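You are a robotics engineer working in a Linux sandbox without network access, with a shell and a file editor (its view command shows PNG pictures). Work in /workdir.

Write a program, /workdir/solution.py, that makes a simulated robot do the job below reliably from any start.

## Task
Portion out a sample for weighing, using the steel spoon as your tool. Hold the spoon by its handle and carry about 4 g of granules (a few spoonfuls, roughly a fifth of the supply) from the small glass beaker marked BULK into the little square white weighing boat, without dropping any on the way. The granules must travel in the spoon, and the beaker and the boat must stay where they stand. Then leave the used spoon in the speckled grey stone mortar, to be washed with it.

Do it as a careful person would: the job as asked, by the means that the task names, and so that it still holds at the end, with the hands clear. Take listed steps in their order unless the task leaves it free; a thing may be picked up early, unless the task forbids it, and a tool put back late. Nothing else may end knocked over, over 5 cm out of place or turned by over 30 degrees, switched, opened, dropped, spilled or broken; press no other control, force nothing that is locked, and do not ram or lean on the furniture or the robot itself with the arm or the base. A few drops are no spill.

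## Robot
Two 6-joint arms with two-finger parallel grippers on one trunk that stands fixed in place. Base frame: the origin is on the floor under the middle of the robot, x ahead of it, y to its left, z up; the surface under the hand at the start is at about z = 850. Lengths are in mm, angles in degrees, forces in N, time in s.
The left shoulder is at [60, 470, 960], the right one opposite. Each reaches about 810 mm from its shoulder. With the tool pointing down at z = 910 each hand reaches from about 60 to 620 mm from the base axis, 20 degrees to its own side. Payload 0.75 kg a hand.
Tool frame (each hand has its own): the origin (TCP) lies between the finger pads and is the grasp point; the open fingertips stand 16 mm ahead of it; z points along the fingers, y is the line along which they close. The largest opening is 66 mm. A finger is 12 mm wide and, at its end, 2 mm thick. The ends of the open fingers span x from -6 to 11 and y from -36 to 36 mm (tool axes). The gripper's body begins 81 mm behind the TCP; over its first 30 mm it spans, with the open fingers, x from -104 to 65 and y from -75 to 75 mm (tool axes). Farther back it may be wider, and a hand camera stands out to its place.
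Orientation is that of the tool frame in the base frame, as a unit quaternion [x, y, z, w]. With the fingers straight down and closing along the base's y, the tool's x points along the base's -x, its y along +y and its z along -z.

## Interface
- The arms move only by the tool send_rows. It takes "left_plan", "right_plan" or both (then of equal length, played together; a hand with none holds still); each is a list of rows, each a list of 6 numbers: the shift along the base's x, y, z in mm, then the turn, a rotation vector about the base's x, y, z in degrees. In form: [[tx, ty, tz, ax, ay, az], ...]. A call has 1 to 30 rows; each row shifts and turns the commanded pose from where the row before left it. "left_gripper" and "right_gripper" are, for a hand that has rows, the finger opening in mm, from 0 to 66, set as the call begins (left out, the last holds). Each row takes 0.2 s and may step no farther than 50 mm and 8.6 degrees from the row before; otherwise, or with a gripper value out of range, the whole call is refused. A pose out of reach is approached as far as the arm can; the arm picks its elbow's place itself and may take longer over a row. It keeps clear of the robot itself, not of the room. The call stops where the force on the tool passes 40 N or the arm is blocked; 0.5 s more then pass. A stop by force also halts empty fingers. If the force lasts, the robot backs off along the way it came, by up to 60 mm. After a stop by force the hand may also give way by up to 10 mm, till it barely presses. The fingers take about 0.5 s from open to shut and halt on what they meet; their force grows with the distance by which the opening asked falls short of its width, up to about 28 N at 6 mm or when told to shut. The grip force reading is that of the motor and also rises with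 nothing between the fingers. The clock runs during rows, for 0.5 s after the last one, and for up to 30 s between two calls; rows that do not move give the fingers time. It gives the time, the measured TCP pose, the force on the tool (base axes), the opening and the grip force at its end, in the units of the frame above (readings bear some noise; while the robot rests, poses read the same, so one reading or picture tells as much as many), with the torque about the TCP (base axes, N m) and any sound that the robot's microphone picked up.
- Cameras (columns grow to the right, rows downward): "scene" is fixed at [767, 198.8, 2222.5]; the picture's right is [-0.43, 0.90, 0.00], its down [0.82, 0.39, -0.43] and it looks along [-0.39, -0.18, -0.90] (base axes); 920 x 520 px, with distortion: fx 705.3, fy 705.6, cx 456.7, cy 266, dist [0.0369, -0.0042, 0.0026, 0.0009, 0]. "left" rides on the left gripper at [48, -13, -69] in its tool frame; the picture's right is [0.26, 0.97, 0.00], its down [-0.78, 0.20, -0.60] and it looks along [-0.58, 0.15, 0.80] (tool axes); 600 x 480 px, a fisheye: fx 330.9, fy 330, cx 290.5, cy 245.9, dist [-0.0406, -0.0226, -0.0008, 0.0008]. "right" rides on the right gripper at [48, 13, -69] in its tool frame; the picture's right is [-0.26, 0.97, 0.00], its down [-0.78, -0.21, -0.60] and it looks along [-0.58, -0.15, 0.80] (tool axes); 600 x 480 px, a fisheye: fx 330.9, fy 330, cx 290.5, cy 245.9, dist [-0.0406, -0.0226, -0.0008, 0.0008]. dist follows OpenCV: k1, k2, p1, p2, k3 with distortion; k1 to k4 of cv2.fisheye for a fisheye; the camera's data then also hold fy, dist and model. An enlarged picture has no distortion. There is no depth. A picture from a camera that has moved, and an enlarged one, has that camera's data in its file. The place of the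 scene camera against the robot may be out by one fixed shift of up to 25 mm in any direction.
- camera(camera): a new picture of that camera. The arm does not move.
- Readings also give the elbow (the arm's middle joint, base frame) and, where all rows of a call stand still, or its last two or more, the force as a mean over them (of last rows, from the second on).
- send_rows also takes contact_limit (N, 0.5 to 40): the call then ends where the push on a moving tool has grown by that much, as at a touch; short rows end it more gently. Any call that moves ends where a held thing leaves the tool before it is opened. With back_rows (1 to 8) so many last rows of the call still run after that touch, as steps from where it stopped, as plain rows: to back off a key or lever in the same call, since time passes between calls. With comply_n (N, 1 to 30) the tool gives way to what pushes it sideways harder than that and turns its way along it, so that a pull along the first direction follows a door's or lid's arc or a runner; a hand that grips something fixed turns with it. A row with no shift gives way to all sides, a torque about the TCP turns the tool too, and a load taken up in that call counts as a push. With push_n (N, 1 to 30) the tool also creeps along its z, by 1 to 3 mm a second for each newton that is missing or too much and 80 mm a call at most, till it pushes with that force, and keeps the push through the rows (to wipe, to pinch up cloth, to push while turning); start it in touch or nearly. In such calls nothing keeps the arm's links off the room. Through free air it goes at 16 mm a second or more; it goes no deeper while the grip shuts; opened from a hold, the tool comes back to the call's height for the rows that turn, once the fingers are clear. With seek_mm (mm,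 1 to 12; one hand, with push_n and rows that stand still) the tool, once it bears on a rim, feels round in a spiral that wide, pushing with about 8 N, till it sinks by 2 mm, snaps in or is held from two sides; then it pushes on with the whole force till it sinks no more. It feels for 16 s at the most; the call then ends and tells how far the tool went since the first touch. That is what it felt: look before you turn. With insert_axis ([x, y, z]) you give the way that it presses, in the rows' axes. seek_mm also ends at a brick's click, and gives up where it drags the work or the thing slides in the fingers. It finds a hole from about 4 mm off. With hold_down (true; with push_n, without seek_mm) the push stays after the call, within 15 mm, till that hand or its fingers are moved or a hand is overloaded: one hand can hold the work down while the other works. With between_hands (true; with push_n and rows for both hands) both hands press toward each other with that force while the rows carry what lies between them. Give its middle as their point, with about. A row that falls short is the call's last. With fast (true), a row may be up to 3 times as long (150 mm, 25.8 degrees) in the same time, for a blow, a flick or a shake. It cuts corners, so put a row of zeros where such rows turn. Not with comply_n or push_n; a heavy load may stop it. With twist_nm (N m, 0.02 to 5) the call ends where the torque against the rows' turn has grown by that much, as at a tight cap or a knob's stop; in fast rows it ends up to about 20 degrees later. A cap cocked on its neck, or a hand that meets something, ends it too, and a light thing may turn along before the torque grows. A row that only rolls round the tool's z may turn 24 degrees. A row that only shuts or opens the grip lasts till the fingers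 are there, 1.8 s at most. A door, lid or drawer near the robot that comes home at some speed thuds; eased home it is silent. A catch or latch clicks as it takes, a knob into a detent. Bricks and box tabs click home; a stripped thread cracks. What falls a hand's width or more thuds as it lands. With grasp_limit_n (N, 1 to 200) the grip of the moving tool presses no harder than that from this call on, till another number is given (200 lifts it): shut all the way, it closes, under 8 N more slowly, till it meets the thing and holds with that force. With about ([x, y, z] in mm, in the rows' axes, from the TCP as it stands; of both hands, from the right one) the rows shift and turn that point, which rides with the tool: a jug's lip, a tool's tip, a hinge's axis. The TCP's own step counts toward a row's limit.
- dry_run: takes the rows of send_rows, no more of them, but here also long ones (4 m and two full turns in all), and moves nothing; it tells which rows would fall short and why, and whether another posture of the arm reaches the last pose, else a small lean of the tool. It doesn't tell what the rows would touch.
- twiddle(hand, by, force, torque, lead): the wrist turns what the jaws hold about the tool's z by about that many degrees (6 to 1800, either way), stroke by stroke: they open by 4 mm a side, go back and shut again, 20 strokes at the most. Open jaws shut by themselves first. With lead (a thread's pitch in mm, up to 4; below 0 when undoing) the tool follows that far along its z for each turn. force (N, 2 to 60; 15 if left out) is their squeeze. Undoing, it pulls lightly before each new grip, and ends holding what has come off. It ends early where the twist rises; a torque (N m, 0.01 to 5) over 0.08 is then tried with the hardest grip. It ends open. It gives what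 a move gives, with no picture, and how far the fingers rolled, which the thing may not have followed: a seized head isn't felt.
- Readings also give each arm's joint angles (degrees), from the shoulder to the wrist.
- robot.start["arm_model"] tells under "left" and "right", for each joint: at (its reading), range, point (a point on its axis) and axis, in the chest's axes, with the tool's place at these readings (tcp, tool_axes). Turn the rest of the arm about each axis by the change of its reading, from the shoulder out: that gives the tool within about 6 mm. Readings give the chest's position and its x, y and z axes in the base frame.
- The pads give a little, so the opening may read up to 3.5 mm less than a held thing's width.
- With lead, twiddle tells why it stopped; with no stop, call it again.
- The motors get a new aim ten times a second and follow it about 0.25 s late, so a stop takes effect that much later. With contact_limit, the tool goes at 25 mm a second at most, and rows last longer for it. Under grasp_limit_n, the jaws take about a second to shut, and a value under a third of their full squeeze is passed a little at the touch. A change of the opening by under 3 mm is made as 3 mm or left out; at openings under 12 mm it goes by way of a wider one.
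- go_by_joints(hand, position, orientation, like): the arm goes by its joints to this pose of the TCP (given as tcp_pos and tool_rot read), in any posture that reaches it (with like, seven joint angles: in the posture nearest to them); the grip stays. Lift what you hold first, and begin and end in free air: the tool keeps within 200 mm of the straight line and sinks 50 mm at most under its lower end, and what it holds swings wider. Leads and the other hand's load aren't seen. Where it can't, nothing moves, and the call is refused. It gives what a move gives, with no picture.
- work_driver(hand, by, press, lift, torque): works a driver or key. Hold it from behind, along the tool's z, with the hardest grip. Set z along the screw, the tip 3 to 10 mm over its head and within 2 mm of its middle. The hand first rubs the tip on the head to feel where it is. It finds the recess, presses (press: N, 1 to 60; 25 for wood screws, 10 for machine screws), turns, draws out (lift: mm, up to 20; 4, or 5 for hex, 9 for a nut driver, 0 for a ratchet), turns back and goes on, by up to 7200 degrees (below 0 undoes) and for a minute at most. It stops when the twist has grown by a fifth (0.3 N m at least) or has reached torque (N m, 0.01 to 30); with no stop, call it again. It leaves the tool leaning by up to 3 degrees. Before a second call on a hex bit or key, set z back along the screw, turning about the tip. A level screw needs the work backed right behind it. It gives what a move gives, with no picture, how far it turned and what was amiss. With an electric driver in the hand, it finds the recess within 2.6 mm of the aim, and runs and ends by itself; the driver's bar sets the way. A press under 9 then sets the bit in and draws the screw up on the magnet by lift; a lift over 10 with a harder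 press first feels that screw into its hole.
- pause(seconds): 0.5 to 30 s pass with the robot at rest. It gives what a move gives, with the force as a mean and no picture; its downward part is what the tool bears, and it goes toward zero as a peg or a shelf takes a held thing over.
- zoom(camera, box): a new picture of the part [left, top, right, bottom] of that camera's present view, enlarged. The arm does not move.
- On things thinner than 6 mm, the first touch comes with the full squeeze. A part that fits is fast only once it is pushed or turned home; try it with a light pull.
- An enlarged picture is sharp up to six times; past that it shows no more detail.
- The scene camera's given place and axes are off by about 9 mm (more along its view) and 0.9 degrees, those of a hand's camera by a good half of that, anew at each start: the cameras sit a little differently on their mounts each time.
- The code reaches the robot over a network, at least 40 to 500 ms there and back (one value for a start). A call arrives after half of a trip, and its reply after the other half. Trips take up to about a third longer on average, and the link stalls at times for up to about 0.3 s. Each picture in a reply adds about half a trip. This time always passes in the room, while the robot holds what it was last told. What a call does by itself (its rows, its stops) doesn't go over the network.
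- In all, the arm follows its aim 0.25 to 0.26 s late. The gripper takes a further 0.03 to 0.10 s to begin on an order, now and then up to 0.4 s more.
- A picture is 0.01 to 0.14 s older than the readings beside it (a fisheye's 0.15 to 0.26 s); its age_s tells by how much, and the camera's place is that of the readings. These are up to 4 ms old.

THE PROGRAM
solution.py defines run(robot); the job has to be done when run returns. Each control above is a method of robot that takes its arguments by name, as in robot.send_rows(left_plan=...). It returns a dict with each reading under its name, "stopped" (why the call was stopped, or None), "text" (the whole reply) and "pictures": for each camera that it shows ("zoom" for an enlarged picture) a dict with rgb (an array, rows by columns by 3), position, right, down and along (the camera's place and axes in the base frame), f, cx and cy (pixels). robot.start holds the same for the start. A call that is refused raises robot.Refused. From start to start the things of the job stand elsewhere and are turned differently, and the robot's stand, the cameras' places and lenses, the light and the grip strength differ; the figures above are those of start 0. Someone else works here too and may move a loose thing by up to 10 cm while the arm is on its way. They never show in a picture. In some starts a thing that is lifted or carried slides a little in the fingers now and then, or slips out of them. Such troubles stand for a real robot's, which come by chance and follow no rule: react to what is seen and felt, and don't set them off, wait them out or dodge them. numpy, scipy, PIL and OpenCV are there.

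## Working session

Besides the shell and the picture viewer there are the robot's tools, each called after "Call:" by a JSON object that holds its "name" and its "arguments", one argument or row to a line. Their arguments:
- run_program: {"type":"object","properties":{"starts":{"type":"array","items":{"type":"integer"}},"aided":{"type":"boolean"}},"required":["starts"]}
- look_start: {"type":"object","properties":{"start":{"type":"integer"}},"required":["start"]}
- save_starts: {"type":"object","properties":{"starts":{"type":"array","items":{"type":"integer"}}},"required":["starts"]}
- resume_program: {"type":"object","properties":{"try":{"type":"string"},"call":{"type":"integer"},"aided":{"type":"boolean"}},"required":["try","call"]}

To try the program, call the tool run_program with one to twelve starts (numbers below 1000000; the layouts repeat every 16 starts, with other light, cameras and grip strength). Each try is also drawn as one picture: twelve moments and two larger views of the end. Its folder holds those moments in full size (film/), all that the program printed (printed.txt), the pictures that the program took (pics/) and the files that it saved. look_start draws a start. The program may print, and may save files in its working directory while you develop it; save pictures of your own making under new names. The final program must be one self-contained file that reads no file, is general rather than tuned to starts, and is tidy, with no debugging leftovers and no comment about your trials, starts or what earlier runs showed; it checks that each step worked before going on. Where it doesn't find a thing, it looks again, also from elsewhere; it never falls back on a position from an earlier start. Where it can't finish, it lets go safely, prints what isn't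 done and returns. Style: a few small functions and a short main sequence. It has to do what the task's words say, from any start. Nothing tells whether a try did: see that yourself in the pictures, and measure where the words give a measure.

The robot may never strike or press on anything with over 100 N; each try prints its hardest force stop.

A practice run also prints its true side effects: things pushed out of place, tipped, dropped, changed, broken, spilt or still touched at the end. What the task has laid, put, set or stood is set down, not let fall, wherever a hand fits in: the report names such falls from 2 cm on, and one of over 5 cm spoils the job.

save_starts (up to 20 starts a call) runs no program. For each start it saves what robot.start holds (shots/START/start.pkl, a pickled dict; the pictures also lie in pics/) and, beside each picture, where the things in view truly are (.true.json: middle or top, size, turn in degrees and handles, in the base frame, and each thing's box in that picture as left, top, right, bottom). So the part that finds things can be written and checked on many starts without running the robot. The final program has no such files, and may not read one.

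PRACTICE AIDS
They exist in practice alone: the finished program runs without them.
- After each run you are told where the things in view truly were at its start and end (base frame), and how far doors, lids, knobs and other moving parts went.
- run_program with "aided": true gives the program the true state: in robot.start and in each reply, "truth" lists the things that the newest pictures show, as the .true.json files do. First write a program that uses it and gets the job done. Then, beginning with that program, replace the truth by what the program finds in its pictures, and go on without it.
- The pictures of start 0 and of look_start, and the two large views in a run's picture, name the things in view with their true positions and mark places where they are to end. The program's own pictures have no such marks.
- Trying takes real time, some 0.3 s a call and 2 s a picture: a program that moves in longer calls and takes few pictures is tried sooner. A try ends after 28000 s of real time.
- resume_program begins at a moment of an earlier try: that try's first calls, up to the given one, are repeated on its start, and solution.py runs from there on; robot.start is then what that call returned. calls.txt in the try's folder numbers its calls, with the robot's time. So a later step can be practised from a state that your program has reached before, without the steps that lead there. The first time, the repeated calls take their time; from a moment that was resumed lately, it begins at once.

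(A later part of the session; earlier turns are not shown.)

View /workdir/v/scene0.png

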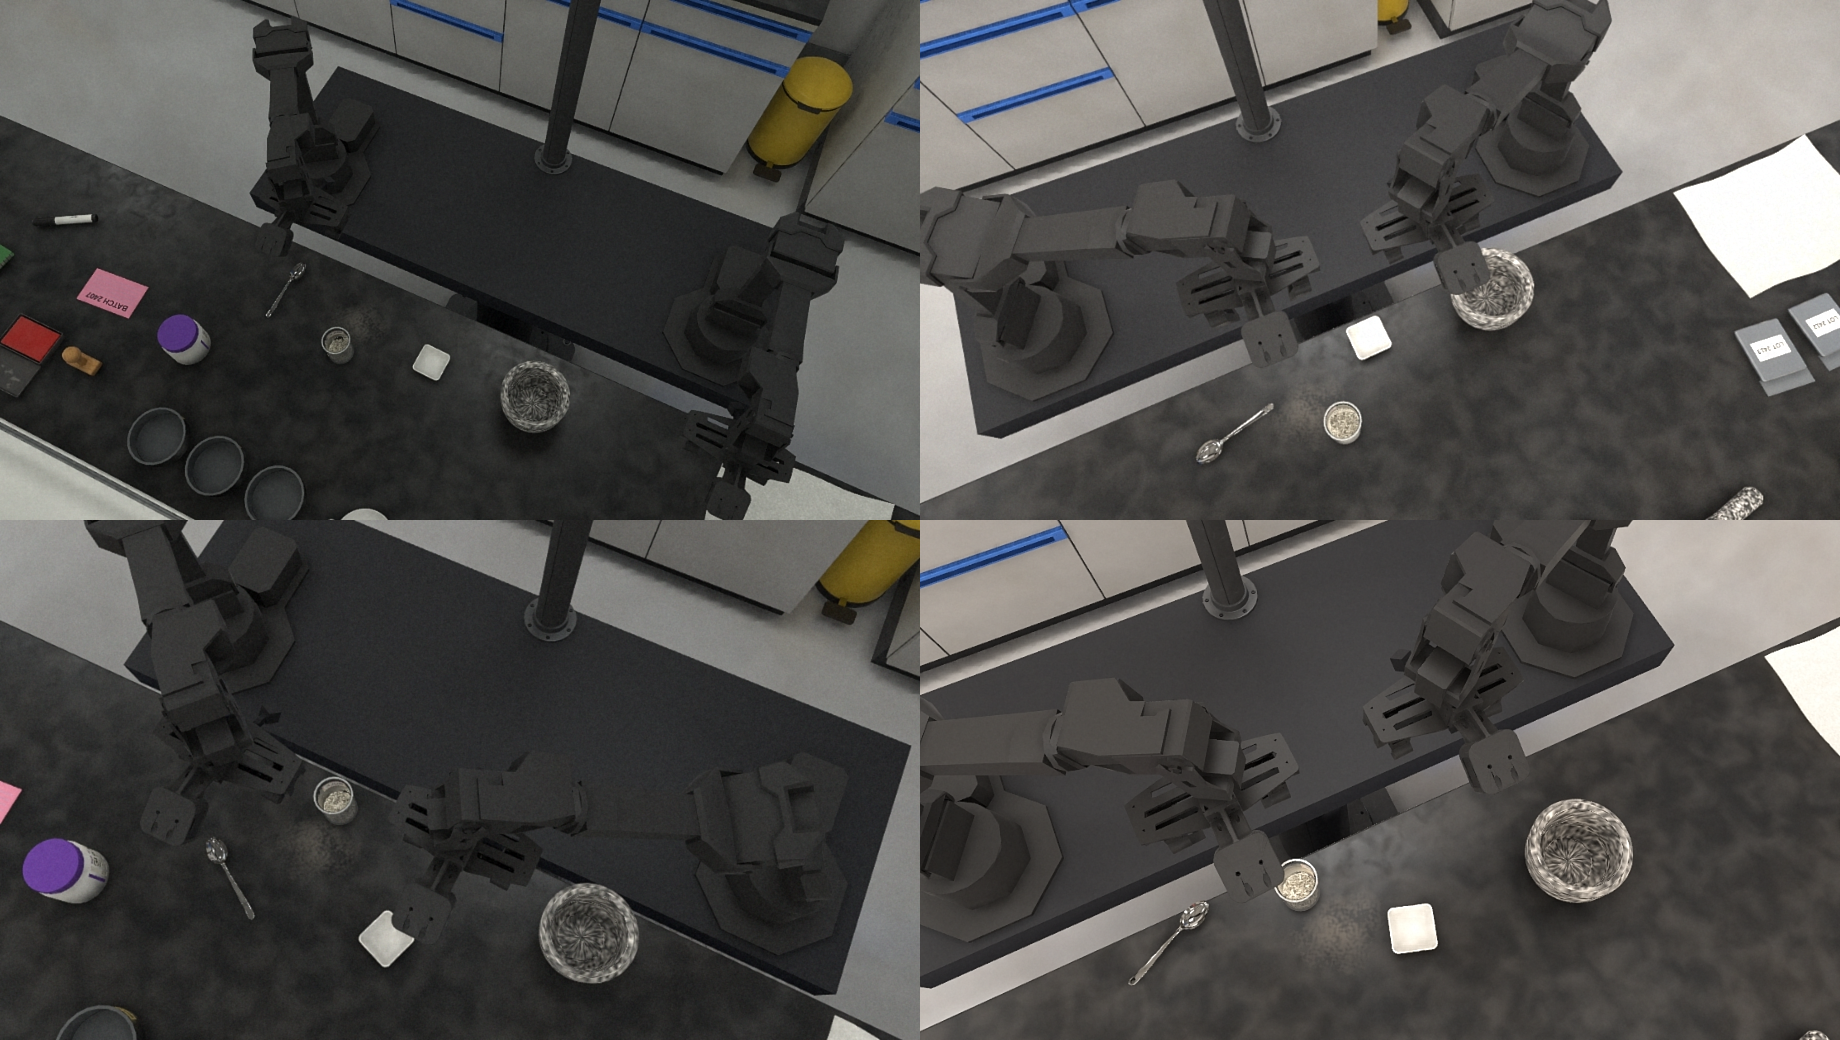

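View /workdir/v/scene1.png

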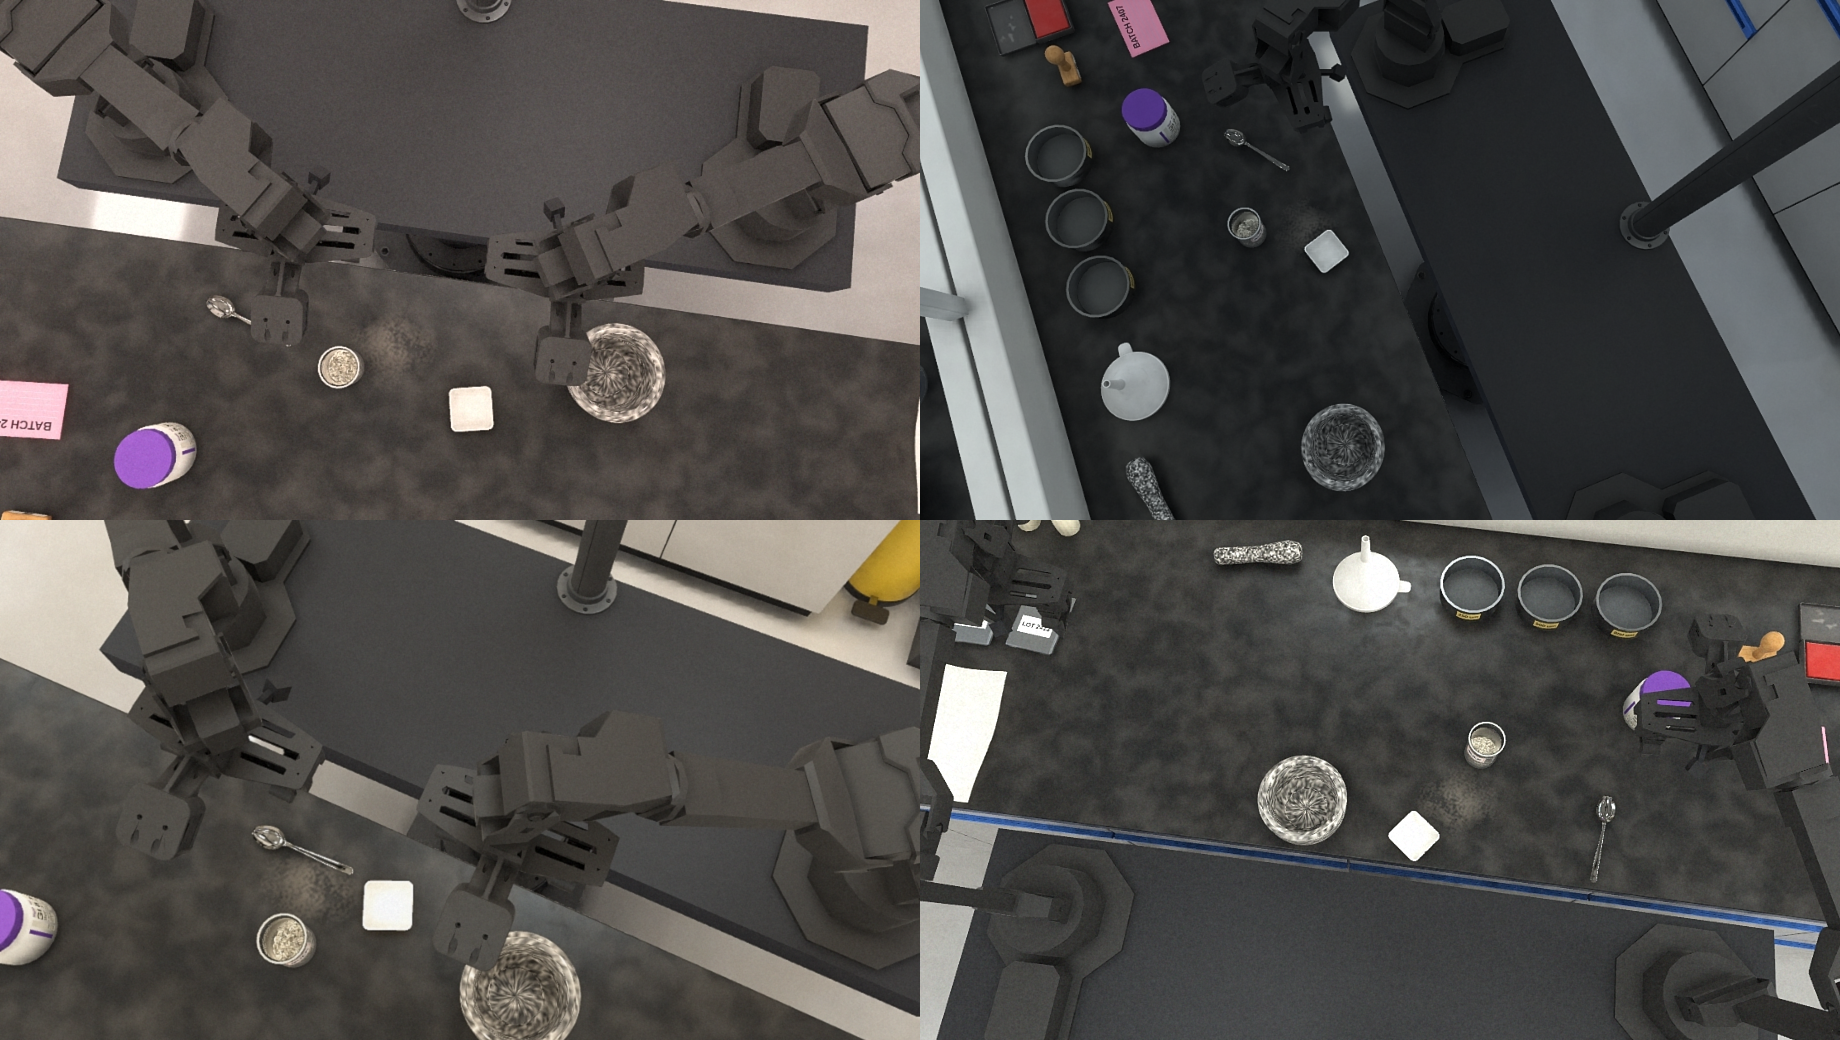

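View /workdir/v/scene2.png

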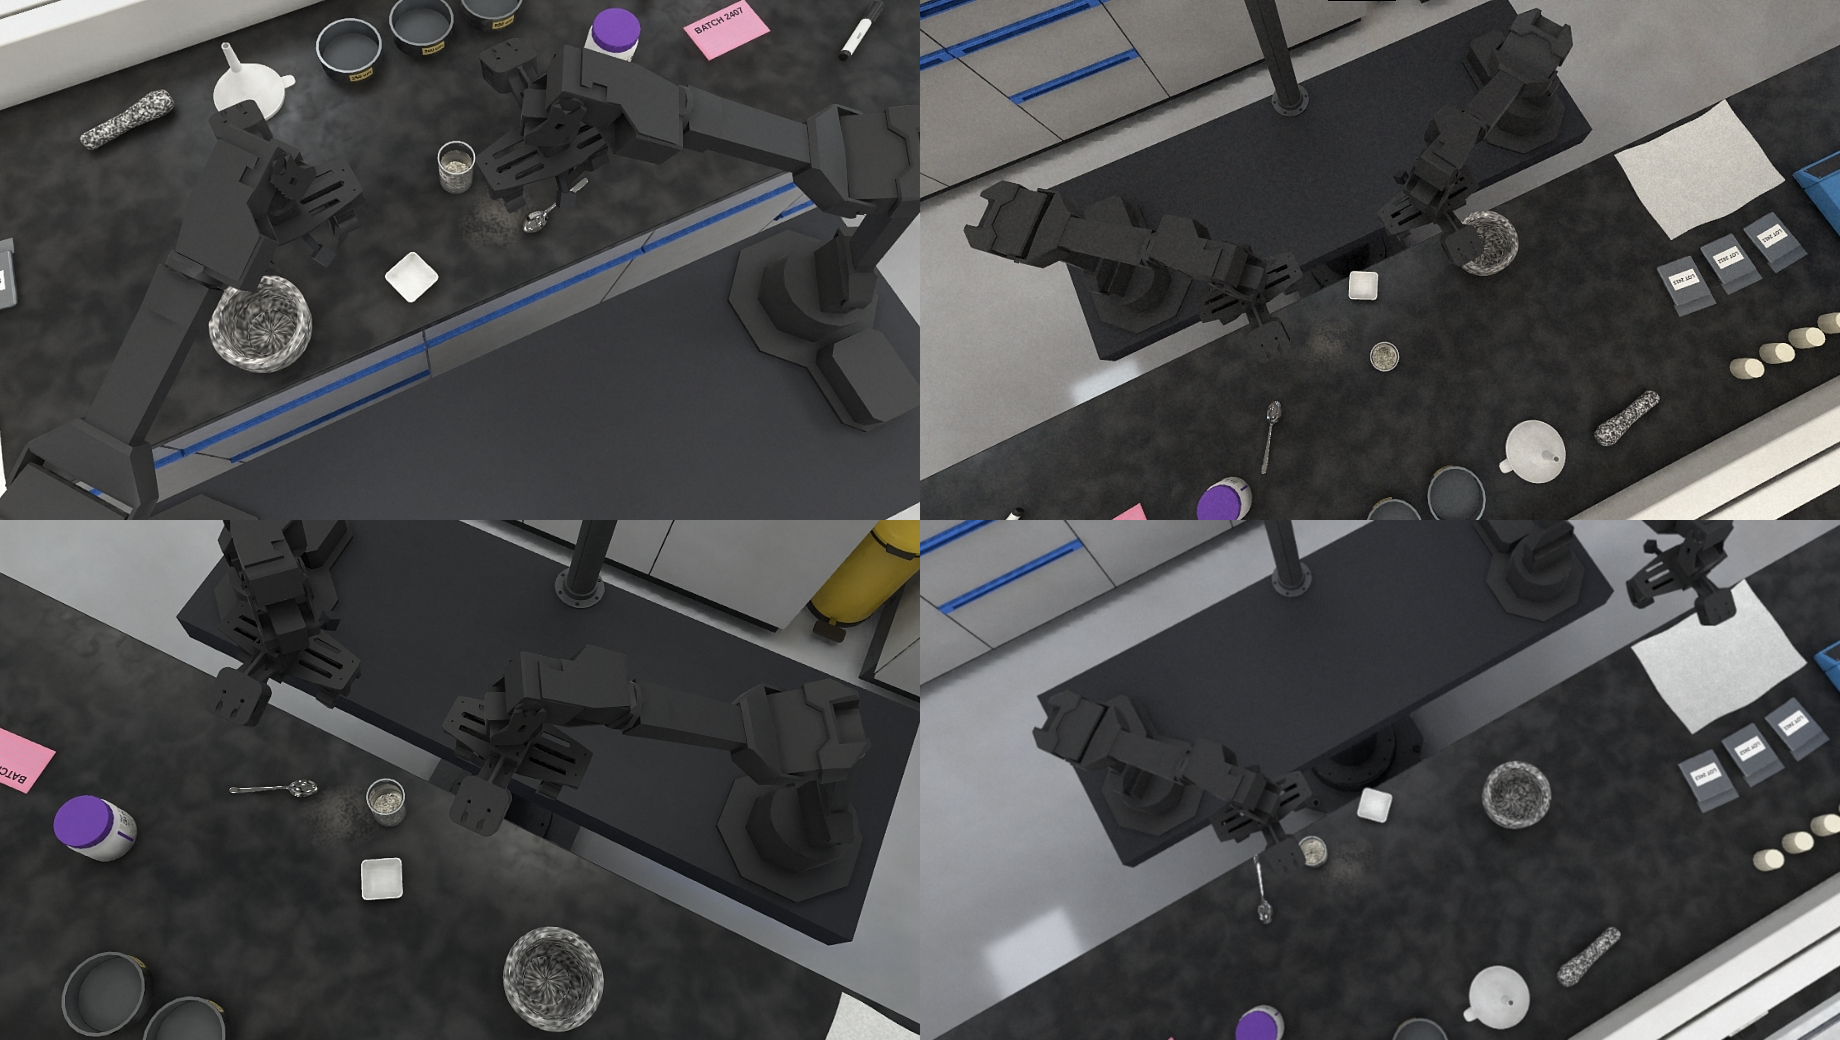

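View /workdir/v/scene3.png

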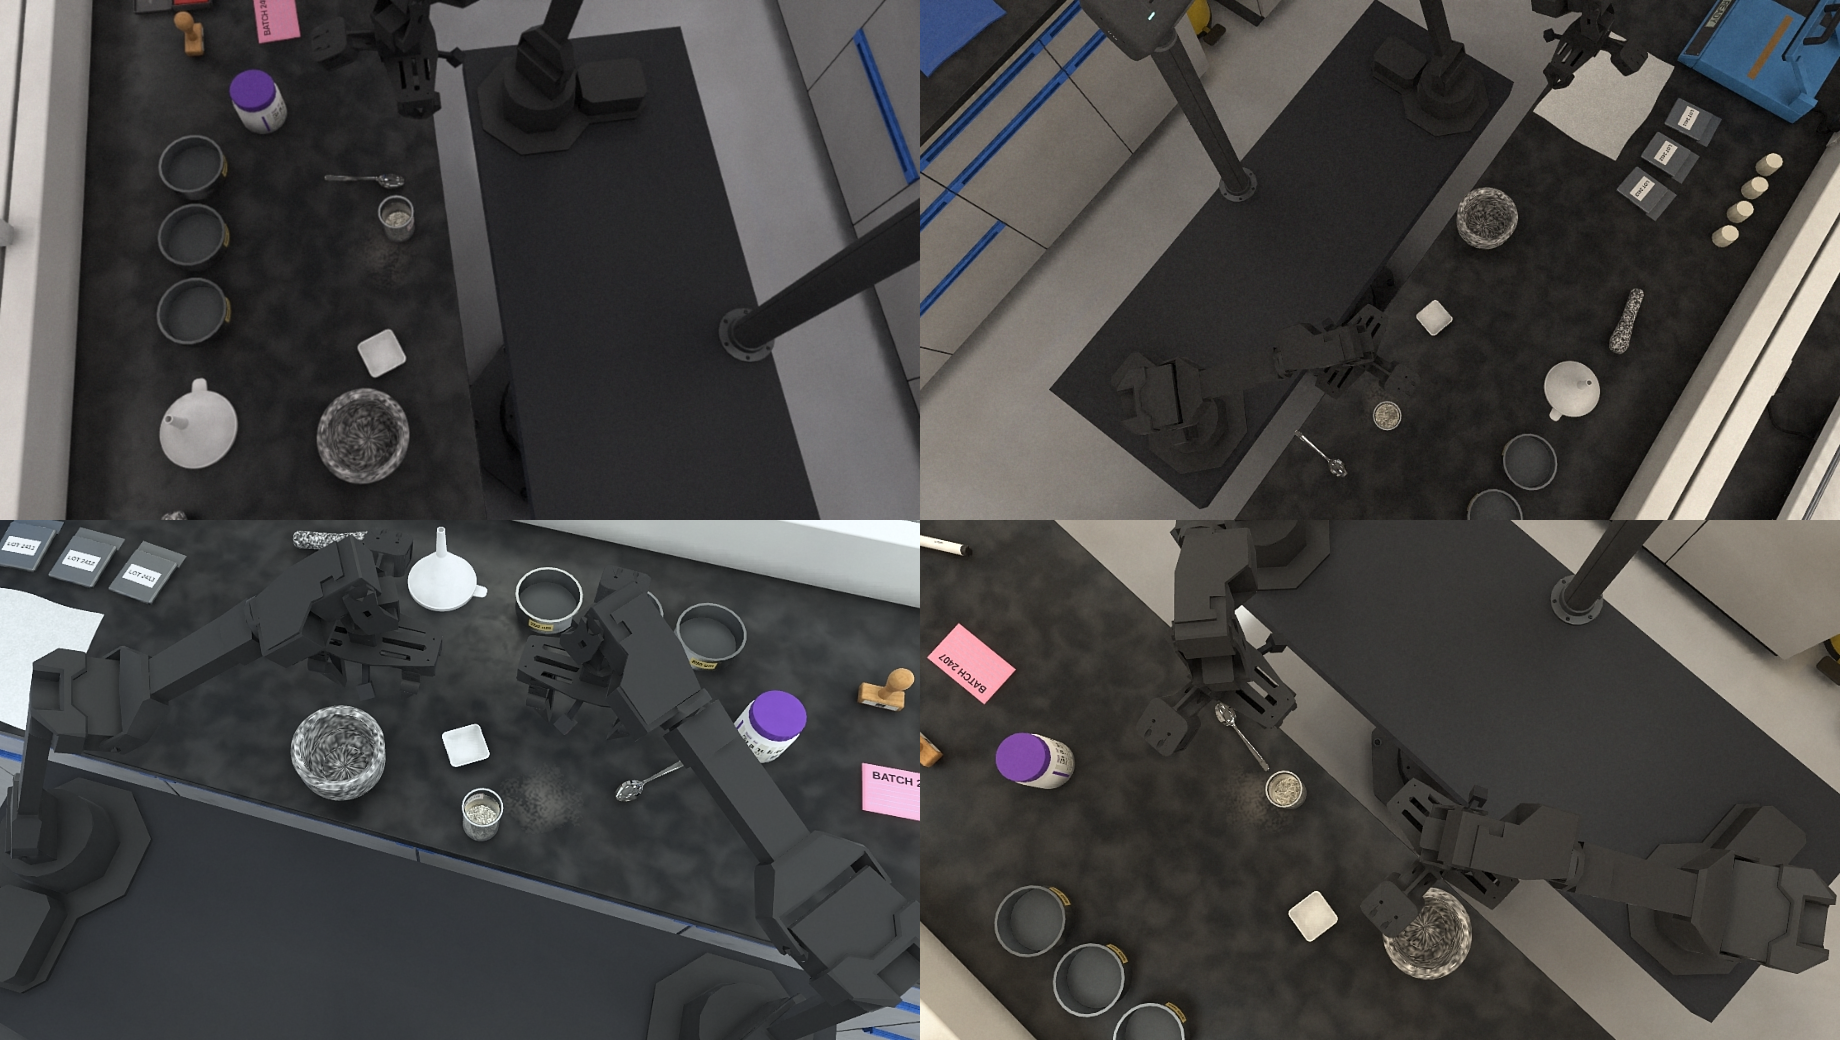

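```bash
cd /workdir; cat > solution.py <<'EOF'
import numpy as np, json
from PIL import Image
def run(robot):
    s=robot.start
    print(s.keys())
    print(json.dumps(s['truth'])[:3000])
    print([m for m in dir(robot) if not m.startswith('_')])
    T={t['name']:t for t in s['truth']} if isinstance(s['truth'],list) else s['truth']
    r=robot.zoom(camera='right',box=[320,150,420,250]); print(r['text']); print({k:v for k,v in r['pictures']['zoom'].items() if k!='rgb'}, r['pictures']['zoom']['rgb'].shape)
    r=robot.zoom(camera='right',box=[120,100,250,230])
    r=robot.zoom(camera='right',box=[440,75,540,175])
    r=robot.zoom(camera='scene',box=[260,250,460,390]); print({k:v for k,v in r['pictures']['zoom'].items() if k!='rgb'}, r['pictures']['zoom']['rgb'].shape)
    r=robot.send_rows(right_plan=[[10,5,-15,0,0,0]]*8+[[0]*6]*2, right_gripper=0)
    print(r.keys()); print(r['text']); print(r['pictures'].keys())
    r=robot.camera(camera='right')
    r=robot.zoom(camera='right',box=[200,100,450,350])
    r=robot.dry_run(right_plan=[[0,0,0,0,-60,0],[0,500,0,0,0,0]]); print(r)
    r=robot.pause(seconds=1); print(r['text'])
EOF
```

```text
(no output)
```

Call:
{"name": "run_program", "arguments": {
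  "starts": [0],
  "aided": true
}}

```text
start 0: the program ran to its end; ended at 7 s after 9 calls; force stops 0; side effects: none; picture: runs/002_start0/film.png
truly, at the start (base frame, mm): sampling spoon middle [358.0, -390.0, 857.0], turned 176.0 degrees; beaker middle [429.0, -215.0, 886.0], turned -27.0 degrees; weighing boat middle [374.0, -35.0, 858.0], turned 178.0 degrees; mortar middle [368.0, 181.0, 895.0], turned -114.0 degrees; blister pouch middle [578.0, 520.0, 854.0], turned -96.0 degrees; bench towel middle [371.0, 698.0, 851.0], its own corners [[250.0, 849.0, 852.0], [258.0, 551.0, 852.0], [482.0, 552.0, 851.0], [473.0, 849.0, 851.0]], 100% lying open; blister pouch middle [578.0, 630.0, 854.0], turned -91.0 degrees; granulate jar cap middle [548.0, -500.0, 927.0], turned -96.0 degrees; granulate jar middle [548.0, -500.0, 891.0], turned -96.0 degrees; blister pouch middle [578.0, 740.0, 854.0], turned -86.0 degrees
truly, at the end (base frame, mm): sampling spoon middle [358.0, -390.0, 857.0], turned 176.0 degrees; beaker middle [429.0, -215.0, 886.0], turned -27.0 degrees; weighing boat middle [374.0, -35.0, 858.0], turned 178.0 degrees; mortar middle [368.0, 181.0, 895.0], turned -114.0 degrees; granulate jar cap middle [548.0, -500.0, 927.0], turned -96.0 degrees; blister pouch middle [578.0, 520.0, 854.0], turned -96.0 degrees; granulate jar middle [548.0, -500.0, 891.0], turned -96.0 degrees; bench towel middle [371.0, 698.0, 851.0], its own corners [[250.0, 849.0, 852.0], [258.0, 551.0, 852.0], [482.0, 552.0, 851.0], [473.0, 849.0, 851.0]], 100% lying open; blister pouch middle [578.0, 630.0, 854.0], turned -91.0 degrees; test sieve middle [728.0, -180.0, 867.0], turned -90.0 degrees; test sieve middle [728.0, -310.0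, 867.0], turned -90.0 degrees; blister pouch middle [578.0, 740.0, 854.0], turned -86.0 degrees; test sieve middle [728.0, -440.0, 867.0], turned -90.0 degrees; funnel middle [728.0, -10.0, 912.0], turned -90.0 degrees
rtar', 'centre': [368.0, 181.0, 895.0], 'size': [130.0, 127.0, 90.0], 'yaw': -114.0, 'tilt': 0, 'foot_top_z': [850.0, 940.0]}, {'name': 'granulate jar cap', 'centre': [548.0, -500.0, 927.0], 'size': [74.0, 74.0, 16.0], 'yaw': -96.0, 'tilt': 0, 'foot_top_z': [919.0, 935.0]}, {'name': 'blister pouch', 'centre': [578.0, 520.0, 854.0], 'size': [84.0, 111.0, 9.0], 'yaw': -96.0, 'tilt': 0, 'foot_top_z': [850.0, 859.0]}, {'name': 'granulate jar', 'centre': [548.0, -500.0, 891.0], 'size': [80.0, 80.0, 82.0], 'yaw': -96.0, 'tilt': 0, 'foot_top_z': [850.0, 932.0]}, {'name': 'bench towel', 'centre': [371.0, 698.0, 851.0], 'corners': [[482.0, 552.0, 851.0], [473.0, 849.0, 851.0], [250.0, 849.0, 852.0], [258.0, 551.0, 852.0]], 'top_z': 852.0, 'own_corners': [[250.0, 849.0, 852.0], [258.0, 551.0, 852.0], [482.0, 552.0, 851.0], [473.0, 849.0, 851.0]], 'lies_open': 1.0}, {'name': 'blister pouch', 'centre': [578.0, 630.0, 854.0], 'size': [84.0, 111.0, 9.0], 'yaw': -91.0, 'tilt': 0, 'foot_top_z': [850.0, 859.0]}, {'name': 'test sieve', 'centre': [728.0, -180.0, 867.0], 'size': [104.0, 109.0, 35.0], 'yaw': -90.0, 'tilt': 0, 'foot_top_z': [850.0, 885.0]}, {'name': 'test sieve', 'centre': [728.0, -310.0, 867.0], 'size': [104.0, 109.0, 35.0], 'yaw': -90.0, 'tilt': 0, 'foot_top_z': [850.0, 885.0]}, {'name': 'blister pouch', 'centre': [578.0, 740.0, 854.0], 'size': [84.0, 111.0, 9.0], 'yaw': -86.0, 'tilt': 0, 'foot_top_z': [850.0, 859.0]}, {'name': 'test sieve', 'centre': [728.0, -440.0, 867.0], 'size': [104.0, 109.0, 35.0], 'yaw': -90.0, 'tilt': 0, 'foot_top_z': [850.0, 885.0]},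 {'name': 'funnel', 'centre': [728.0, -10.0, 912.0], 'size': [135.0, 115.0, 125.0], 'yaw': -90.0, 'tilt': 0, 'foot_top_z': [850.0, 975.0]}], 'pictures': {}}
t: 6.5
left_tcp_pos: [396.7, 470.8, 1124.7]
left_tool_rot: [0.0, 1.0, 0.0, -0.005]
left_ft_force: [2.2, 0.8, 1.9]
left_mean force: [2.79, 0.2, 2.98]
left_wrist_torque: [0.01, 0.24, -0.02]
left_opening: 66.0
left_gripper_force: 0.0
left_joint angles: [-0.1, -2.7, 0.0, 80.8, 0.0, 102.6, -0.2]
left_elbow: [105.0, 469.9, 1262.0]
right_tcp_pos: [389.1, -239.1, 1009.2]
right_tool_rot: [0.0, 1.0, -0.003, 0.0]
right_ft_force: [-2.4, -0.4, 3.2]
right_mean force: [-2.45, -1.08, 3.63]
right_wrist_torque: [-0.18, 0.31, -0.01]
right_opening: 0.0
right_gripper_force: 21.5
right_joint angles: [35.2, 8.9, 0.0, 88.5, -0.2, 82.9, 35.1]
right_elbow: [146.1, -409.2, 1246.8]
chest position: [0.0, 0.0, 960.1]
chest axes: [[1.0, 0.0, 0.0], [0.0, 1.0, 0.0], [0.0, 0.0, 1.0]]
```

```bash
cd /workdir; ls -R runs/002_start0; cat runs/002_start0/calls.txt; cut -c1-700 runs/002_start0/printed.txt | head -90
```

```text
runs/002_start0:
calls.txt
film
film.png
pics
printed.txt
solution.py

runs/002_start0/film:
00_0s.png
01_0s.png
02_0s.png
03_6s.png
04_6s.png
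05_6s.png
06_6s.png
07_6s.png
08_6s.png
09_7s.png
10_7s.png
11_7s.png

runs/002_start0/pics:
000_left.json
000_left.png
000_right.json
000_right.png
000_scene.json
000_scene.png
001_zoom.json
001_zoom.png
002_zoom.json
002_zoom.png
003_zoom.json
003_zoom.png
004_zoom.json
004_zoom.png
006_right.json
006_right.png
007_zoom.json
007_zoom.png
1 0.2 s zoom
2 0.5 s zoom
3 0.8 s zoom
4 1.1 s zoom
5 4.0 s send_rows
6 4.2 s camera
7 4.5 s zoom
8 4.8 s dry_run
9 6.5 s pause
dict_keys(['stopped', 'text', 't', 'left_tcp_pos', 'left_tool_rot', 'left_ft_force', 'left_wrist_torque', 'left_opening', 'left_gripper_force', 'left_joint angles', 'left_elbow', 'right_tcp_pos', 'right_tool_rot', 'right_ft_force', 'right_wrist_torque', 'right_opening', 'right_gripper_force', 'right_joint angles', 'right_elbow', 'chest position', 'chest axes', 'truth', 'pictures', 'arm_model'])
[{"name": "sampling spoon", "centre": [358.0, -390.0, 857.0], "size": [140.0, 29.0, 14.0], "yaw": 176.0, "tilt": 0, "foot_top_z": [850.0, 864.0], "handles": [[377.0, -391.0, 857.0]]}, {"name": "beaker", "centre": [429.0, -215.0, 886.0], "size": [55.0, 52.0, 72.0], "yaw": -27.0, "tilt": 0, "foot_top_z": [850.0, 922.0]}, {"name": "weighing boat", "centre": [374.0, -35.0, 858.0], "size": [60.0, 60.0, 16.0], "yaw": 178.0, "tilt": 0, "foot_top_z": [850.0, 866.0]}, {"name": "mortar", "centre": [368.0, 181.0, 895.0], "size": [130.0, 127.0, 90.0], "yaw": -114.0, "tilt": 0, "foot_top_z": [850.0, 940.0]}, {"name": "blister pouch", "centre": [578.0, 520.0, 854.0], "size": [84.0, 111.0, 9.0], "yaw": -96
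['Refused', 'start']
5.31 times; it has an f, cx and cy of its own
{'position': array([ 263.4, -265.8, 1197.2]), 'right': array([ 0.2556,  0.9668, -0.0079]), 'down': array([ 0.7783, -0.201 ,  0.5949]), 'along': array([ 0.5735, -0.1582, -0.8038]), 'f': 1755.5, 'cx': -157.1, 'cy': 569.2, 'age_s': 0.185} (600, 600, 3)
{'position': array([ 767. ,  198.8, 2222.5]), 'right': array([-0.4281,  0.9037,  0.    ]), 'down': array([ 0.8158,  0.3865, -0.4301]), 'along': array([-0.3887, -0.1842, -0.9028]), 'f': 2613.3, 'cx': 817.4, 'cy': 59.4, 'age_s': 0.095} (518, 920, 3)
dict_keys(['stopped', 'text', 't', 'left_tcp_pos', 'left_tool_rot', 'left_ft_force', 'left_mean force', 'left_wrist_torque', 'left_opening', 'left_gripper_force', 'left_joint angles', 'left_elbow', 'right_tcp_pos', 'right_tool_rot', 'right_ft_force', 'right_mean force', 'right_wrist_torque', 'right_opening', 'right_gripper_force', 'right_joint angles', 'right_elbow', "right joints allow a turn about the tool's z of", 'chest position', 'chest axes', 'truth', 'pictures'])
t: 4.0
left_tcp_pos: [396.8, 470.8, 1124.8]
left_tool_rot: [0.0, 1.0, 0.0, -0.005]
left_ft_force: [4.1, -0.4, 3.8]
left_mean force: [3.23, 0.14, 3.38]
left_wrist_torque: [-0.01, 0.25, -0.05]
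left_opening: 66.0
left_gripper_force: 0.2
left_joint angles: [-0.1, -2.7, 0.0, 80.7, 0.0, 102.6, -0.2]
left_elbow: [105.0, 469.9, 1262.0]
right_tcp_pos: [389.1, -239.0, 1009.7]
right_tool_rot: [0.0, 1.0, -0.002, 0.0]
right_ft_force: [-2.0, -1.1, 4.7]
right_mean force: [-1.34, -0.33, 4.55]
right_wrist_torque: [-0.22, 0.35, -0.01]
right_opening: 0.0
right_gripper_force: 21.7
right_joint angles: [35.2, 8.8, 0.0, 88.4, -0.2, 82.9, 35.1]
right_elbow: [146.0, -410.1, 1247.0]
right joints allow a turn about the tool's z of: [140.0, -210.0]
chest position: [0.0, 0.0, 960.1]
chest axes: [[1.0, 0.0, 0.0], [0.0, 1.0, 0.0], [0.0, 0.0, 1.0]]
dict_keys([])
{'stopped': None, 'text': 'right hand would fall short: row 2 (row 2: the arm is stretched; short by 165.0 mm and 0.0 degrees; no clear posture reaches the last pose from here)', 'right hand would fall short': 'row 2 (row 2: the arm is stretched; short by 165.0 mm and 0.0 degrees; no clear posture reaches the last pose from here)', 'truth': [{'name': 'sampling spoon', 'centre': [358.0, -390.0, 857.0], 'size': [140.0, 29.0, 14.0], 'yaw': 176.0, 'tilt': 0, 'foot_top_z': [850.0, 864.0], 'handles': [[377.0, -391.0, 857.0]]}, {'name': 'beaker', 'centre': [429.0, -215.0, 886.0], 'size': [55.0, 52.0, 72.0], 'yaw': -27.0, 'tilt': 0, 'foot_top_z': [850.0, 922.0]}, {'name': 'weighing boat', 'centre': 
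t: 6.5
left_tcp_pos: [396.7, 470.8, 1124.7]
left_tool_rot: [0.0, 1.0, 0.0, -0.005]
left_ft_force: [2.2, 0.8, 1.9]
left_mean force: [2.79, 0.2, 2.98]
left_wrist_torque: [0.01, 0.24, -0.02]
left_opening: 66.0
left_gripper_force: 0.0
left_joint angles: [-0.1, -2.7, 0.0, 80.8, 0.0, 102.6, -0.2]
left_elbow: [105.0, 469.9, 1262.0]
right_tcp_pos: [389.1, -239.1, 1009.2]
right_tool_rot: [0.0, 1.0, -0.003, 0.0]
right_ft_force: [-2.4, -0.4, 3.2]
right_mean force: [-2.45, -1.08, 3.63]
right_wrist_torque: [-0.18, 0.31, -0.01]
right_opening: 0.0
right_gripper_force: 21.5
right_joint angles: [35.2, 8.9, 0.0, 88.5, -0.2, 82.9, 35.1]
right_elbow: [146.1, -409.2, 1246.8]
chest position: [0.0, 0.0, 960.1]
chest axes: [[1.0, 0.0, 0.0], [0.0, 1.0, 0.0], [0.0, 0.0, 1.0]]
```

View /workdir/runs/002_start0/film.png

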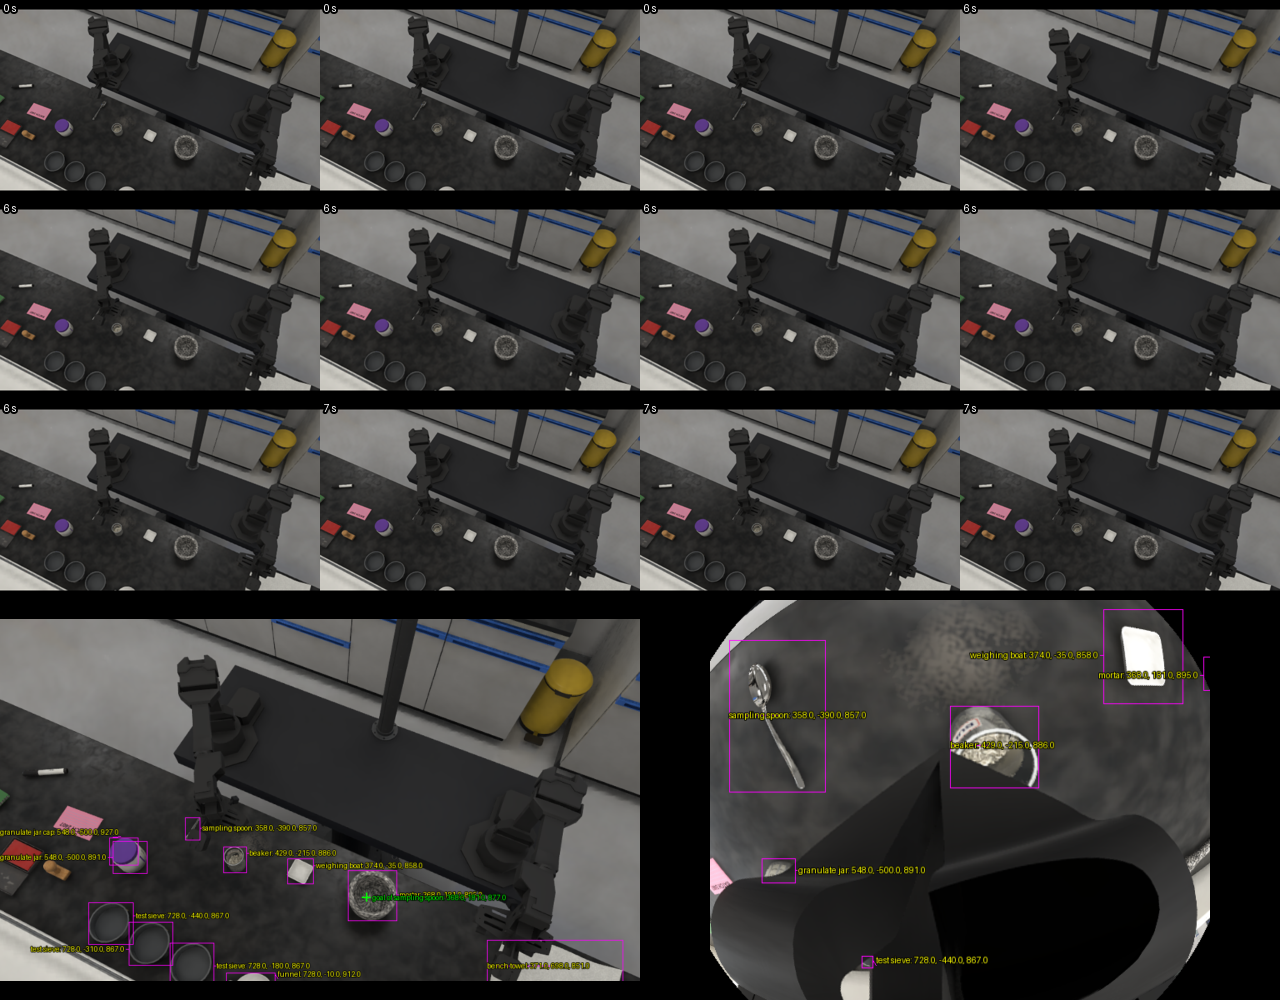

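```bash
cd /workdir; cat > mont.py <<'EOF'
import sys
from PIL import Image, ImageDraw
def mont(files,out,cols=3,w=600):
    ims=[Image.open(f).convert('RGB') for f in files]
    ims=[i.resize((w,int(i.height*w/i.width)),Image.LANCZOS) for i in ims]
    h=max(i.height for i in ims); rows=(len(ims)+cols-1)//cols
    M=Image.new('RGB',(cols*w,rows*h))
    for k,i in enumerate(ims):
        ImageDraw.Draw(i).text((3,3),files[k].split('/')[-1],fill=(255,255,0))
        M.paste(i,((k%cols)*w,(k//cols)*h))
    M.save(out)
if __name__=='__main__':
    mont(sys.argv[4:],sys.argv[1],int(sys.argv[2]),int(sys.argv[3]))
EOF
python3 mont.py v/a.png 3 600 runs/002_start0/pics/00[1-7]*.png
```

```text
(no output)
```

View /workdir/v/a.png

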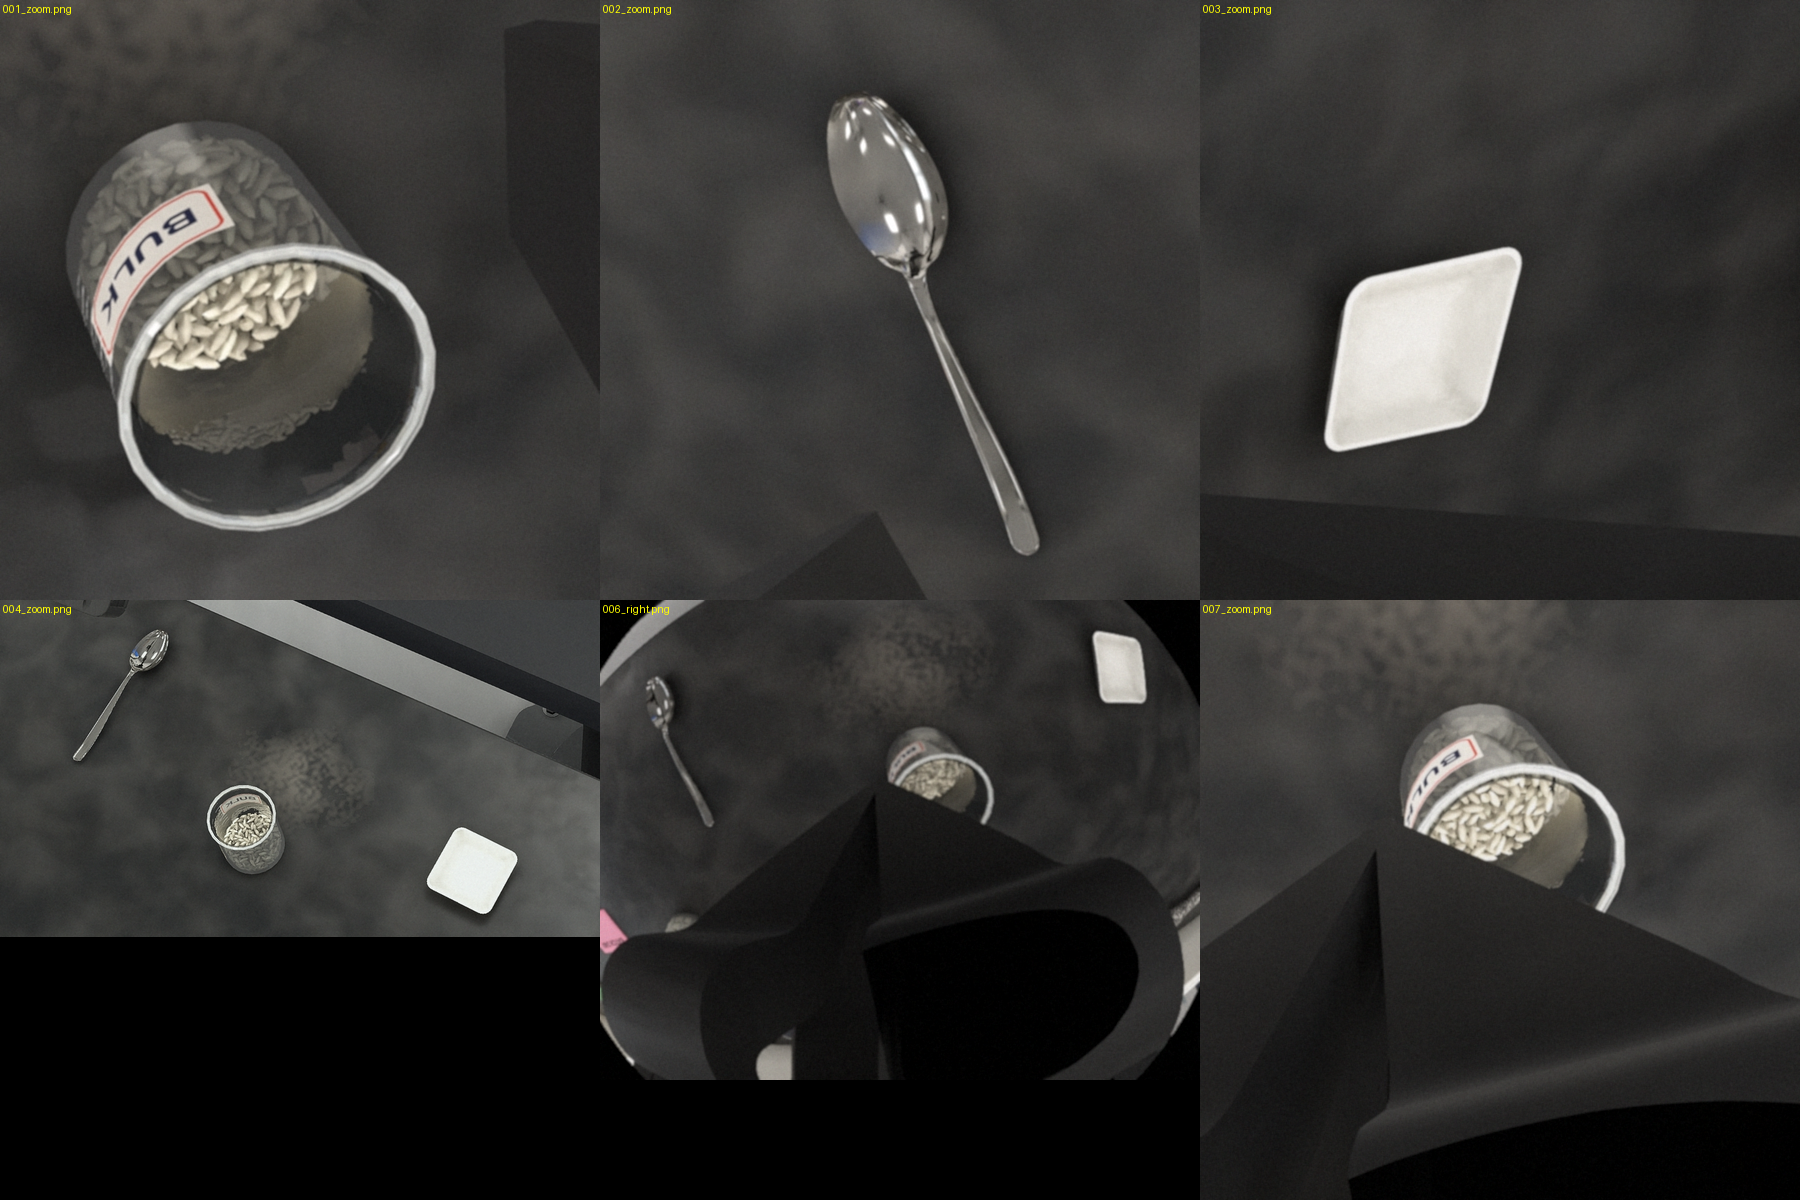

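```bash
cd /workdir; cat > lib0.py <<'EOF'
import numpy as np, json, pickle
from scipy.spatial.transform import Rotation as Rot
np.set_printoptions(precision=1,suppress=True,linewidth=160)
def frame(head,pitch,side=1):
    """tool z at azimuth head, pitch below level; side=+1: tool x toward the heading"""
    h,p=np.radians([head,pitch])
    f=np.array([np.cos(h),np.sin(h),0]);u=np.array([0,0,1.])
    z=f*np.cos(p)-u*np.sin(p); x=side*(f*np.sin(p)+u*np.cos(p))
    return np.column_stack([x,np.cross(z,x),z])
class Arm:
    def __init__(s,robot,name):
        s.r=robot;s.n=name;s.read(robot.start);s.cp=s.p.copy();s.cR=s.R.copy();s.log=[]
    def read(s,r):
        s.last=r
        s.p=np.array(r[s.n+'_tcp_pos'],float);s.R=Rot.from_quat(r[s.n+'_tool_rot']).as_matrix();s.q=np.array(r[s.n+'_joint angles']);s.op=r[s.n+'_opening'];s.F=np.array(r[s.n+'_ft_force'])
    def rows(s,way,mm,deg):
        out=[];p,R=s.cp,s.cR
        for p1,R1 in way:
            w=Rot.from_matrix(R1@R.T).as_rotvec(degrees=True);d=np.asarray(p1)-p
            n=max(1,int(np.ceil(max(np.linalg.norm(d)/mm,np.linalg.norm(w)/deg))))
            out+=[list(d/n)+list(w/n)]*n;p,R=np.asarray(p1,float),R1
        return out,p,R
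    def go(s,way,mm=30,deg=8,hold=1,grip=None,**kw):
        out,p,R=s.rows(way,mm,deg);out+=[[0]*6]*hold
        if grip is not None: kw[s.n+'_gripper']=grip
        for i in range(0,len(out),30):
            r=s.r.send_rows(**{s.n+'_plan':[[float(a) for a in o] for o in out[i:i+30]]},**kw);s.read(r)
            if r['stopped']:
                print('STOP',r['stopped']);s.cp,s.cR=s.p.copy(),s.R.copy();return r
        s.cp,s.cR=p,R
        return r
    def joints(s,p,R,**kw):
        r=s.r.go_by_joints(hand=s.n,position=[float(a) for a in p],orientation=[float(a) for a in Rot.from_matrix(R).as_quat()],**kw);s.read(r);s.cp,s.cR=np.array(p,float),R
        return r
    def show(s,tag=''):
        print(tag,'t',s.last['t'],'p',s.p,'err',s.p-s.cp,Rot.from_matrix(s.R@s.cR.T).as_rotvec(degrees=True),'q',s.q,'F',s.F,'op',s.op)
def thing(r,name):
    for t in r.get('truth',[]):
        if name in t['name']: return t
def project(pic,P):
    v=np.asarray(P,float)-pic['position']
    x,y,z=v@pic['right'],v@pic['down'],v@pic['along']
    m=pic.get('model');k=pic.get('dist')
    if m=='fisheye':
        r=np.hypot(x,y)+1e-9;t=np.arctan2(r,z);s=t*(1+k[0]*t**2+k[1]*t**4+k[2]*t**6+k[3]*t**8)/r;a,b=x*s,y*s
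    else:
        a,b=x/z,y/z
        if m=='radial':
            r2=a*a+b*b;s=1+k[0]*r2+k[1]*r2**2+k[4]*r2**3
            a,b=a*s+2*k[2]*a*b+k[3]*(r2+2*a*a),b*s+k[2]*(r2+2*b*b)+2*k[3]*a*b
    return np.stack([pic['f']*a+pic['cx'],pic.get('fy',pic['f'])*b+pic['cy']],-1)
def zoom_at(robot,cam,pic,P,half):
    u,v=project(pic,P);H,W=pic['rgb'].shape[:2]
    u=np.clip(u,half,W-half);v=np.clip(v,half,H-half)
    return robot.zoom(camera=cam,box=[int(u-half),int(v-half),int(u+half),int(v+half)])
EOF
cat > exp1.py <<'EOF'
def run(robot):
    R=Arm(robot,'right');L=Arm(robot,'left')
    sp=thing(robot.start,'spoon');c=np.array(sp['centre']);h=np.array(sp['handles'][0]);yaw=sp['yaw']
    d=np.array([np.cos(np.radians(yaw)),np.sin(np.radians(yaw)),0])
    # command semantics
    R.go([(R.p+[30,0,-30],R.R)]);R.show('a')
    for i in range(3):
        R.go([(R.cp,R.cR)]);R.show('still')
    for i in range(6):
        R.go([(R.cp+[0,1,0],R.cR)]);R.show('+y')
    for i in range(6):
        R.go([(R.cp+[0,0,1],R.cR)]);R.show('+z')
    for i in range(6):
        R.go([(R.cp+[0,0,-1],R.cR)]);R.show('-z')
    G=frame(yaw,60)
    g=c-d*45; g[2]=870
    r=R.joints(g+[0,0,130],G);R.show('over');print(r['text'])
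    pic=robot.camera(camera='right')['pictures']['right']
    R.go([(g+[0,0,60],G)],grip=30);R.show('60')
    pic=robot.camera(camera='right')['pictures']['right']
    R.go([(g+[0,0,20],G)]);R.show('20')
    pic=robot.camera(camera='right')['pictures']['right']
    r=R.go([(g+[0,0,-20],G)],mm=2,contact_limit=4);R.show('touch')
    pic=robot.camera(camera='right')['pictures']['right']
    robot.camera(camera='scene')
    R.go([(R.p+[0,0,1],G)]);R.show('up')
    r=R.go([(R.cp,G)],grip=0,hold=4);R.show('shut');print(thing(r,'spoon'))
    r=robot.camera(camera='right');print(thing(r,'spoon'))
    r=R.go([(R.cp+[0,0,150],G)]);R.show('lift');print(thing(r,'spoon'))
    r=robot.camera(camera='right');print(thing(r,'spoon'))
    # show to the left camera
    L.joints([330,130,1020],frame(-90,35,1));L.show('L')
    for head,pitch in [(0,60),(0,105),(90,60),(90,150)]:
        try: r=R.joints([330,-130,1030],frame(head,pitch))
        except robot.Refused as e: print('refused',e);continue
        R.show('show')
        r=robot.camera(camera='left');pic=r['pictures']['left'];s=thing(r,'spoon');print(s)
        zoom_at(robot,'left',pic,s['centre'],100)
    robot.camera(camera='scene')
EOF
cat lib0.py exp1.py > solution.py
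```

```text
(no output)
```

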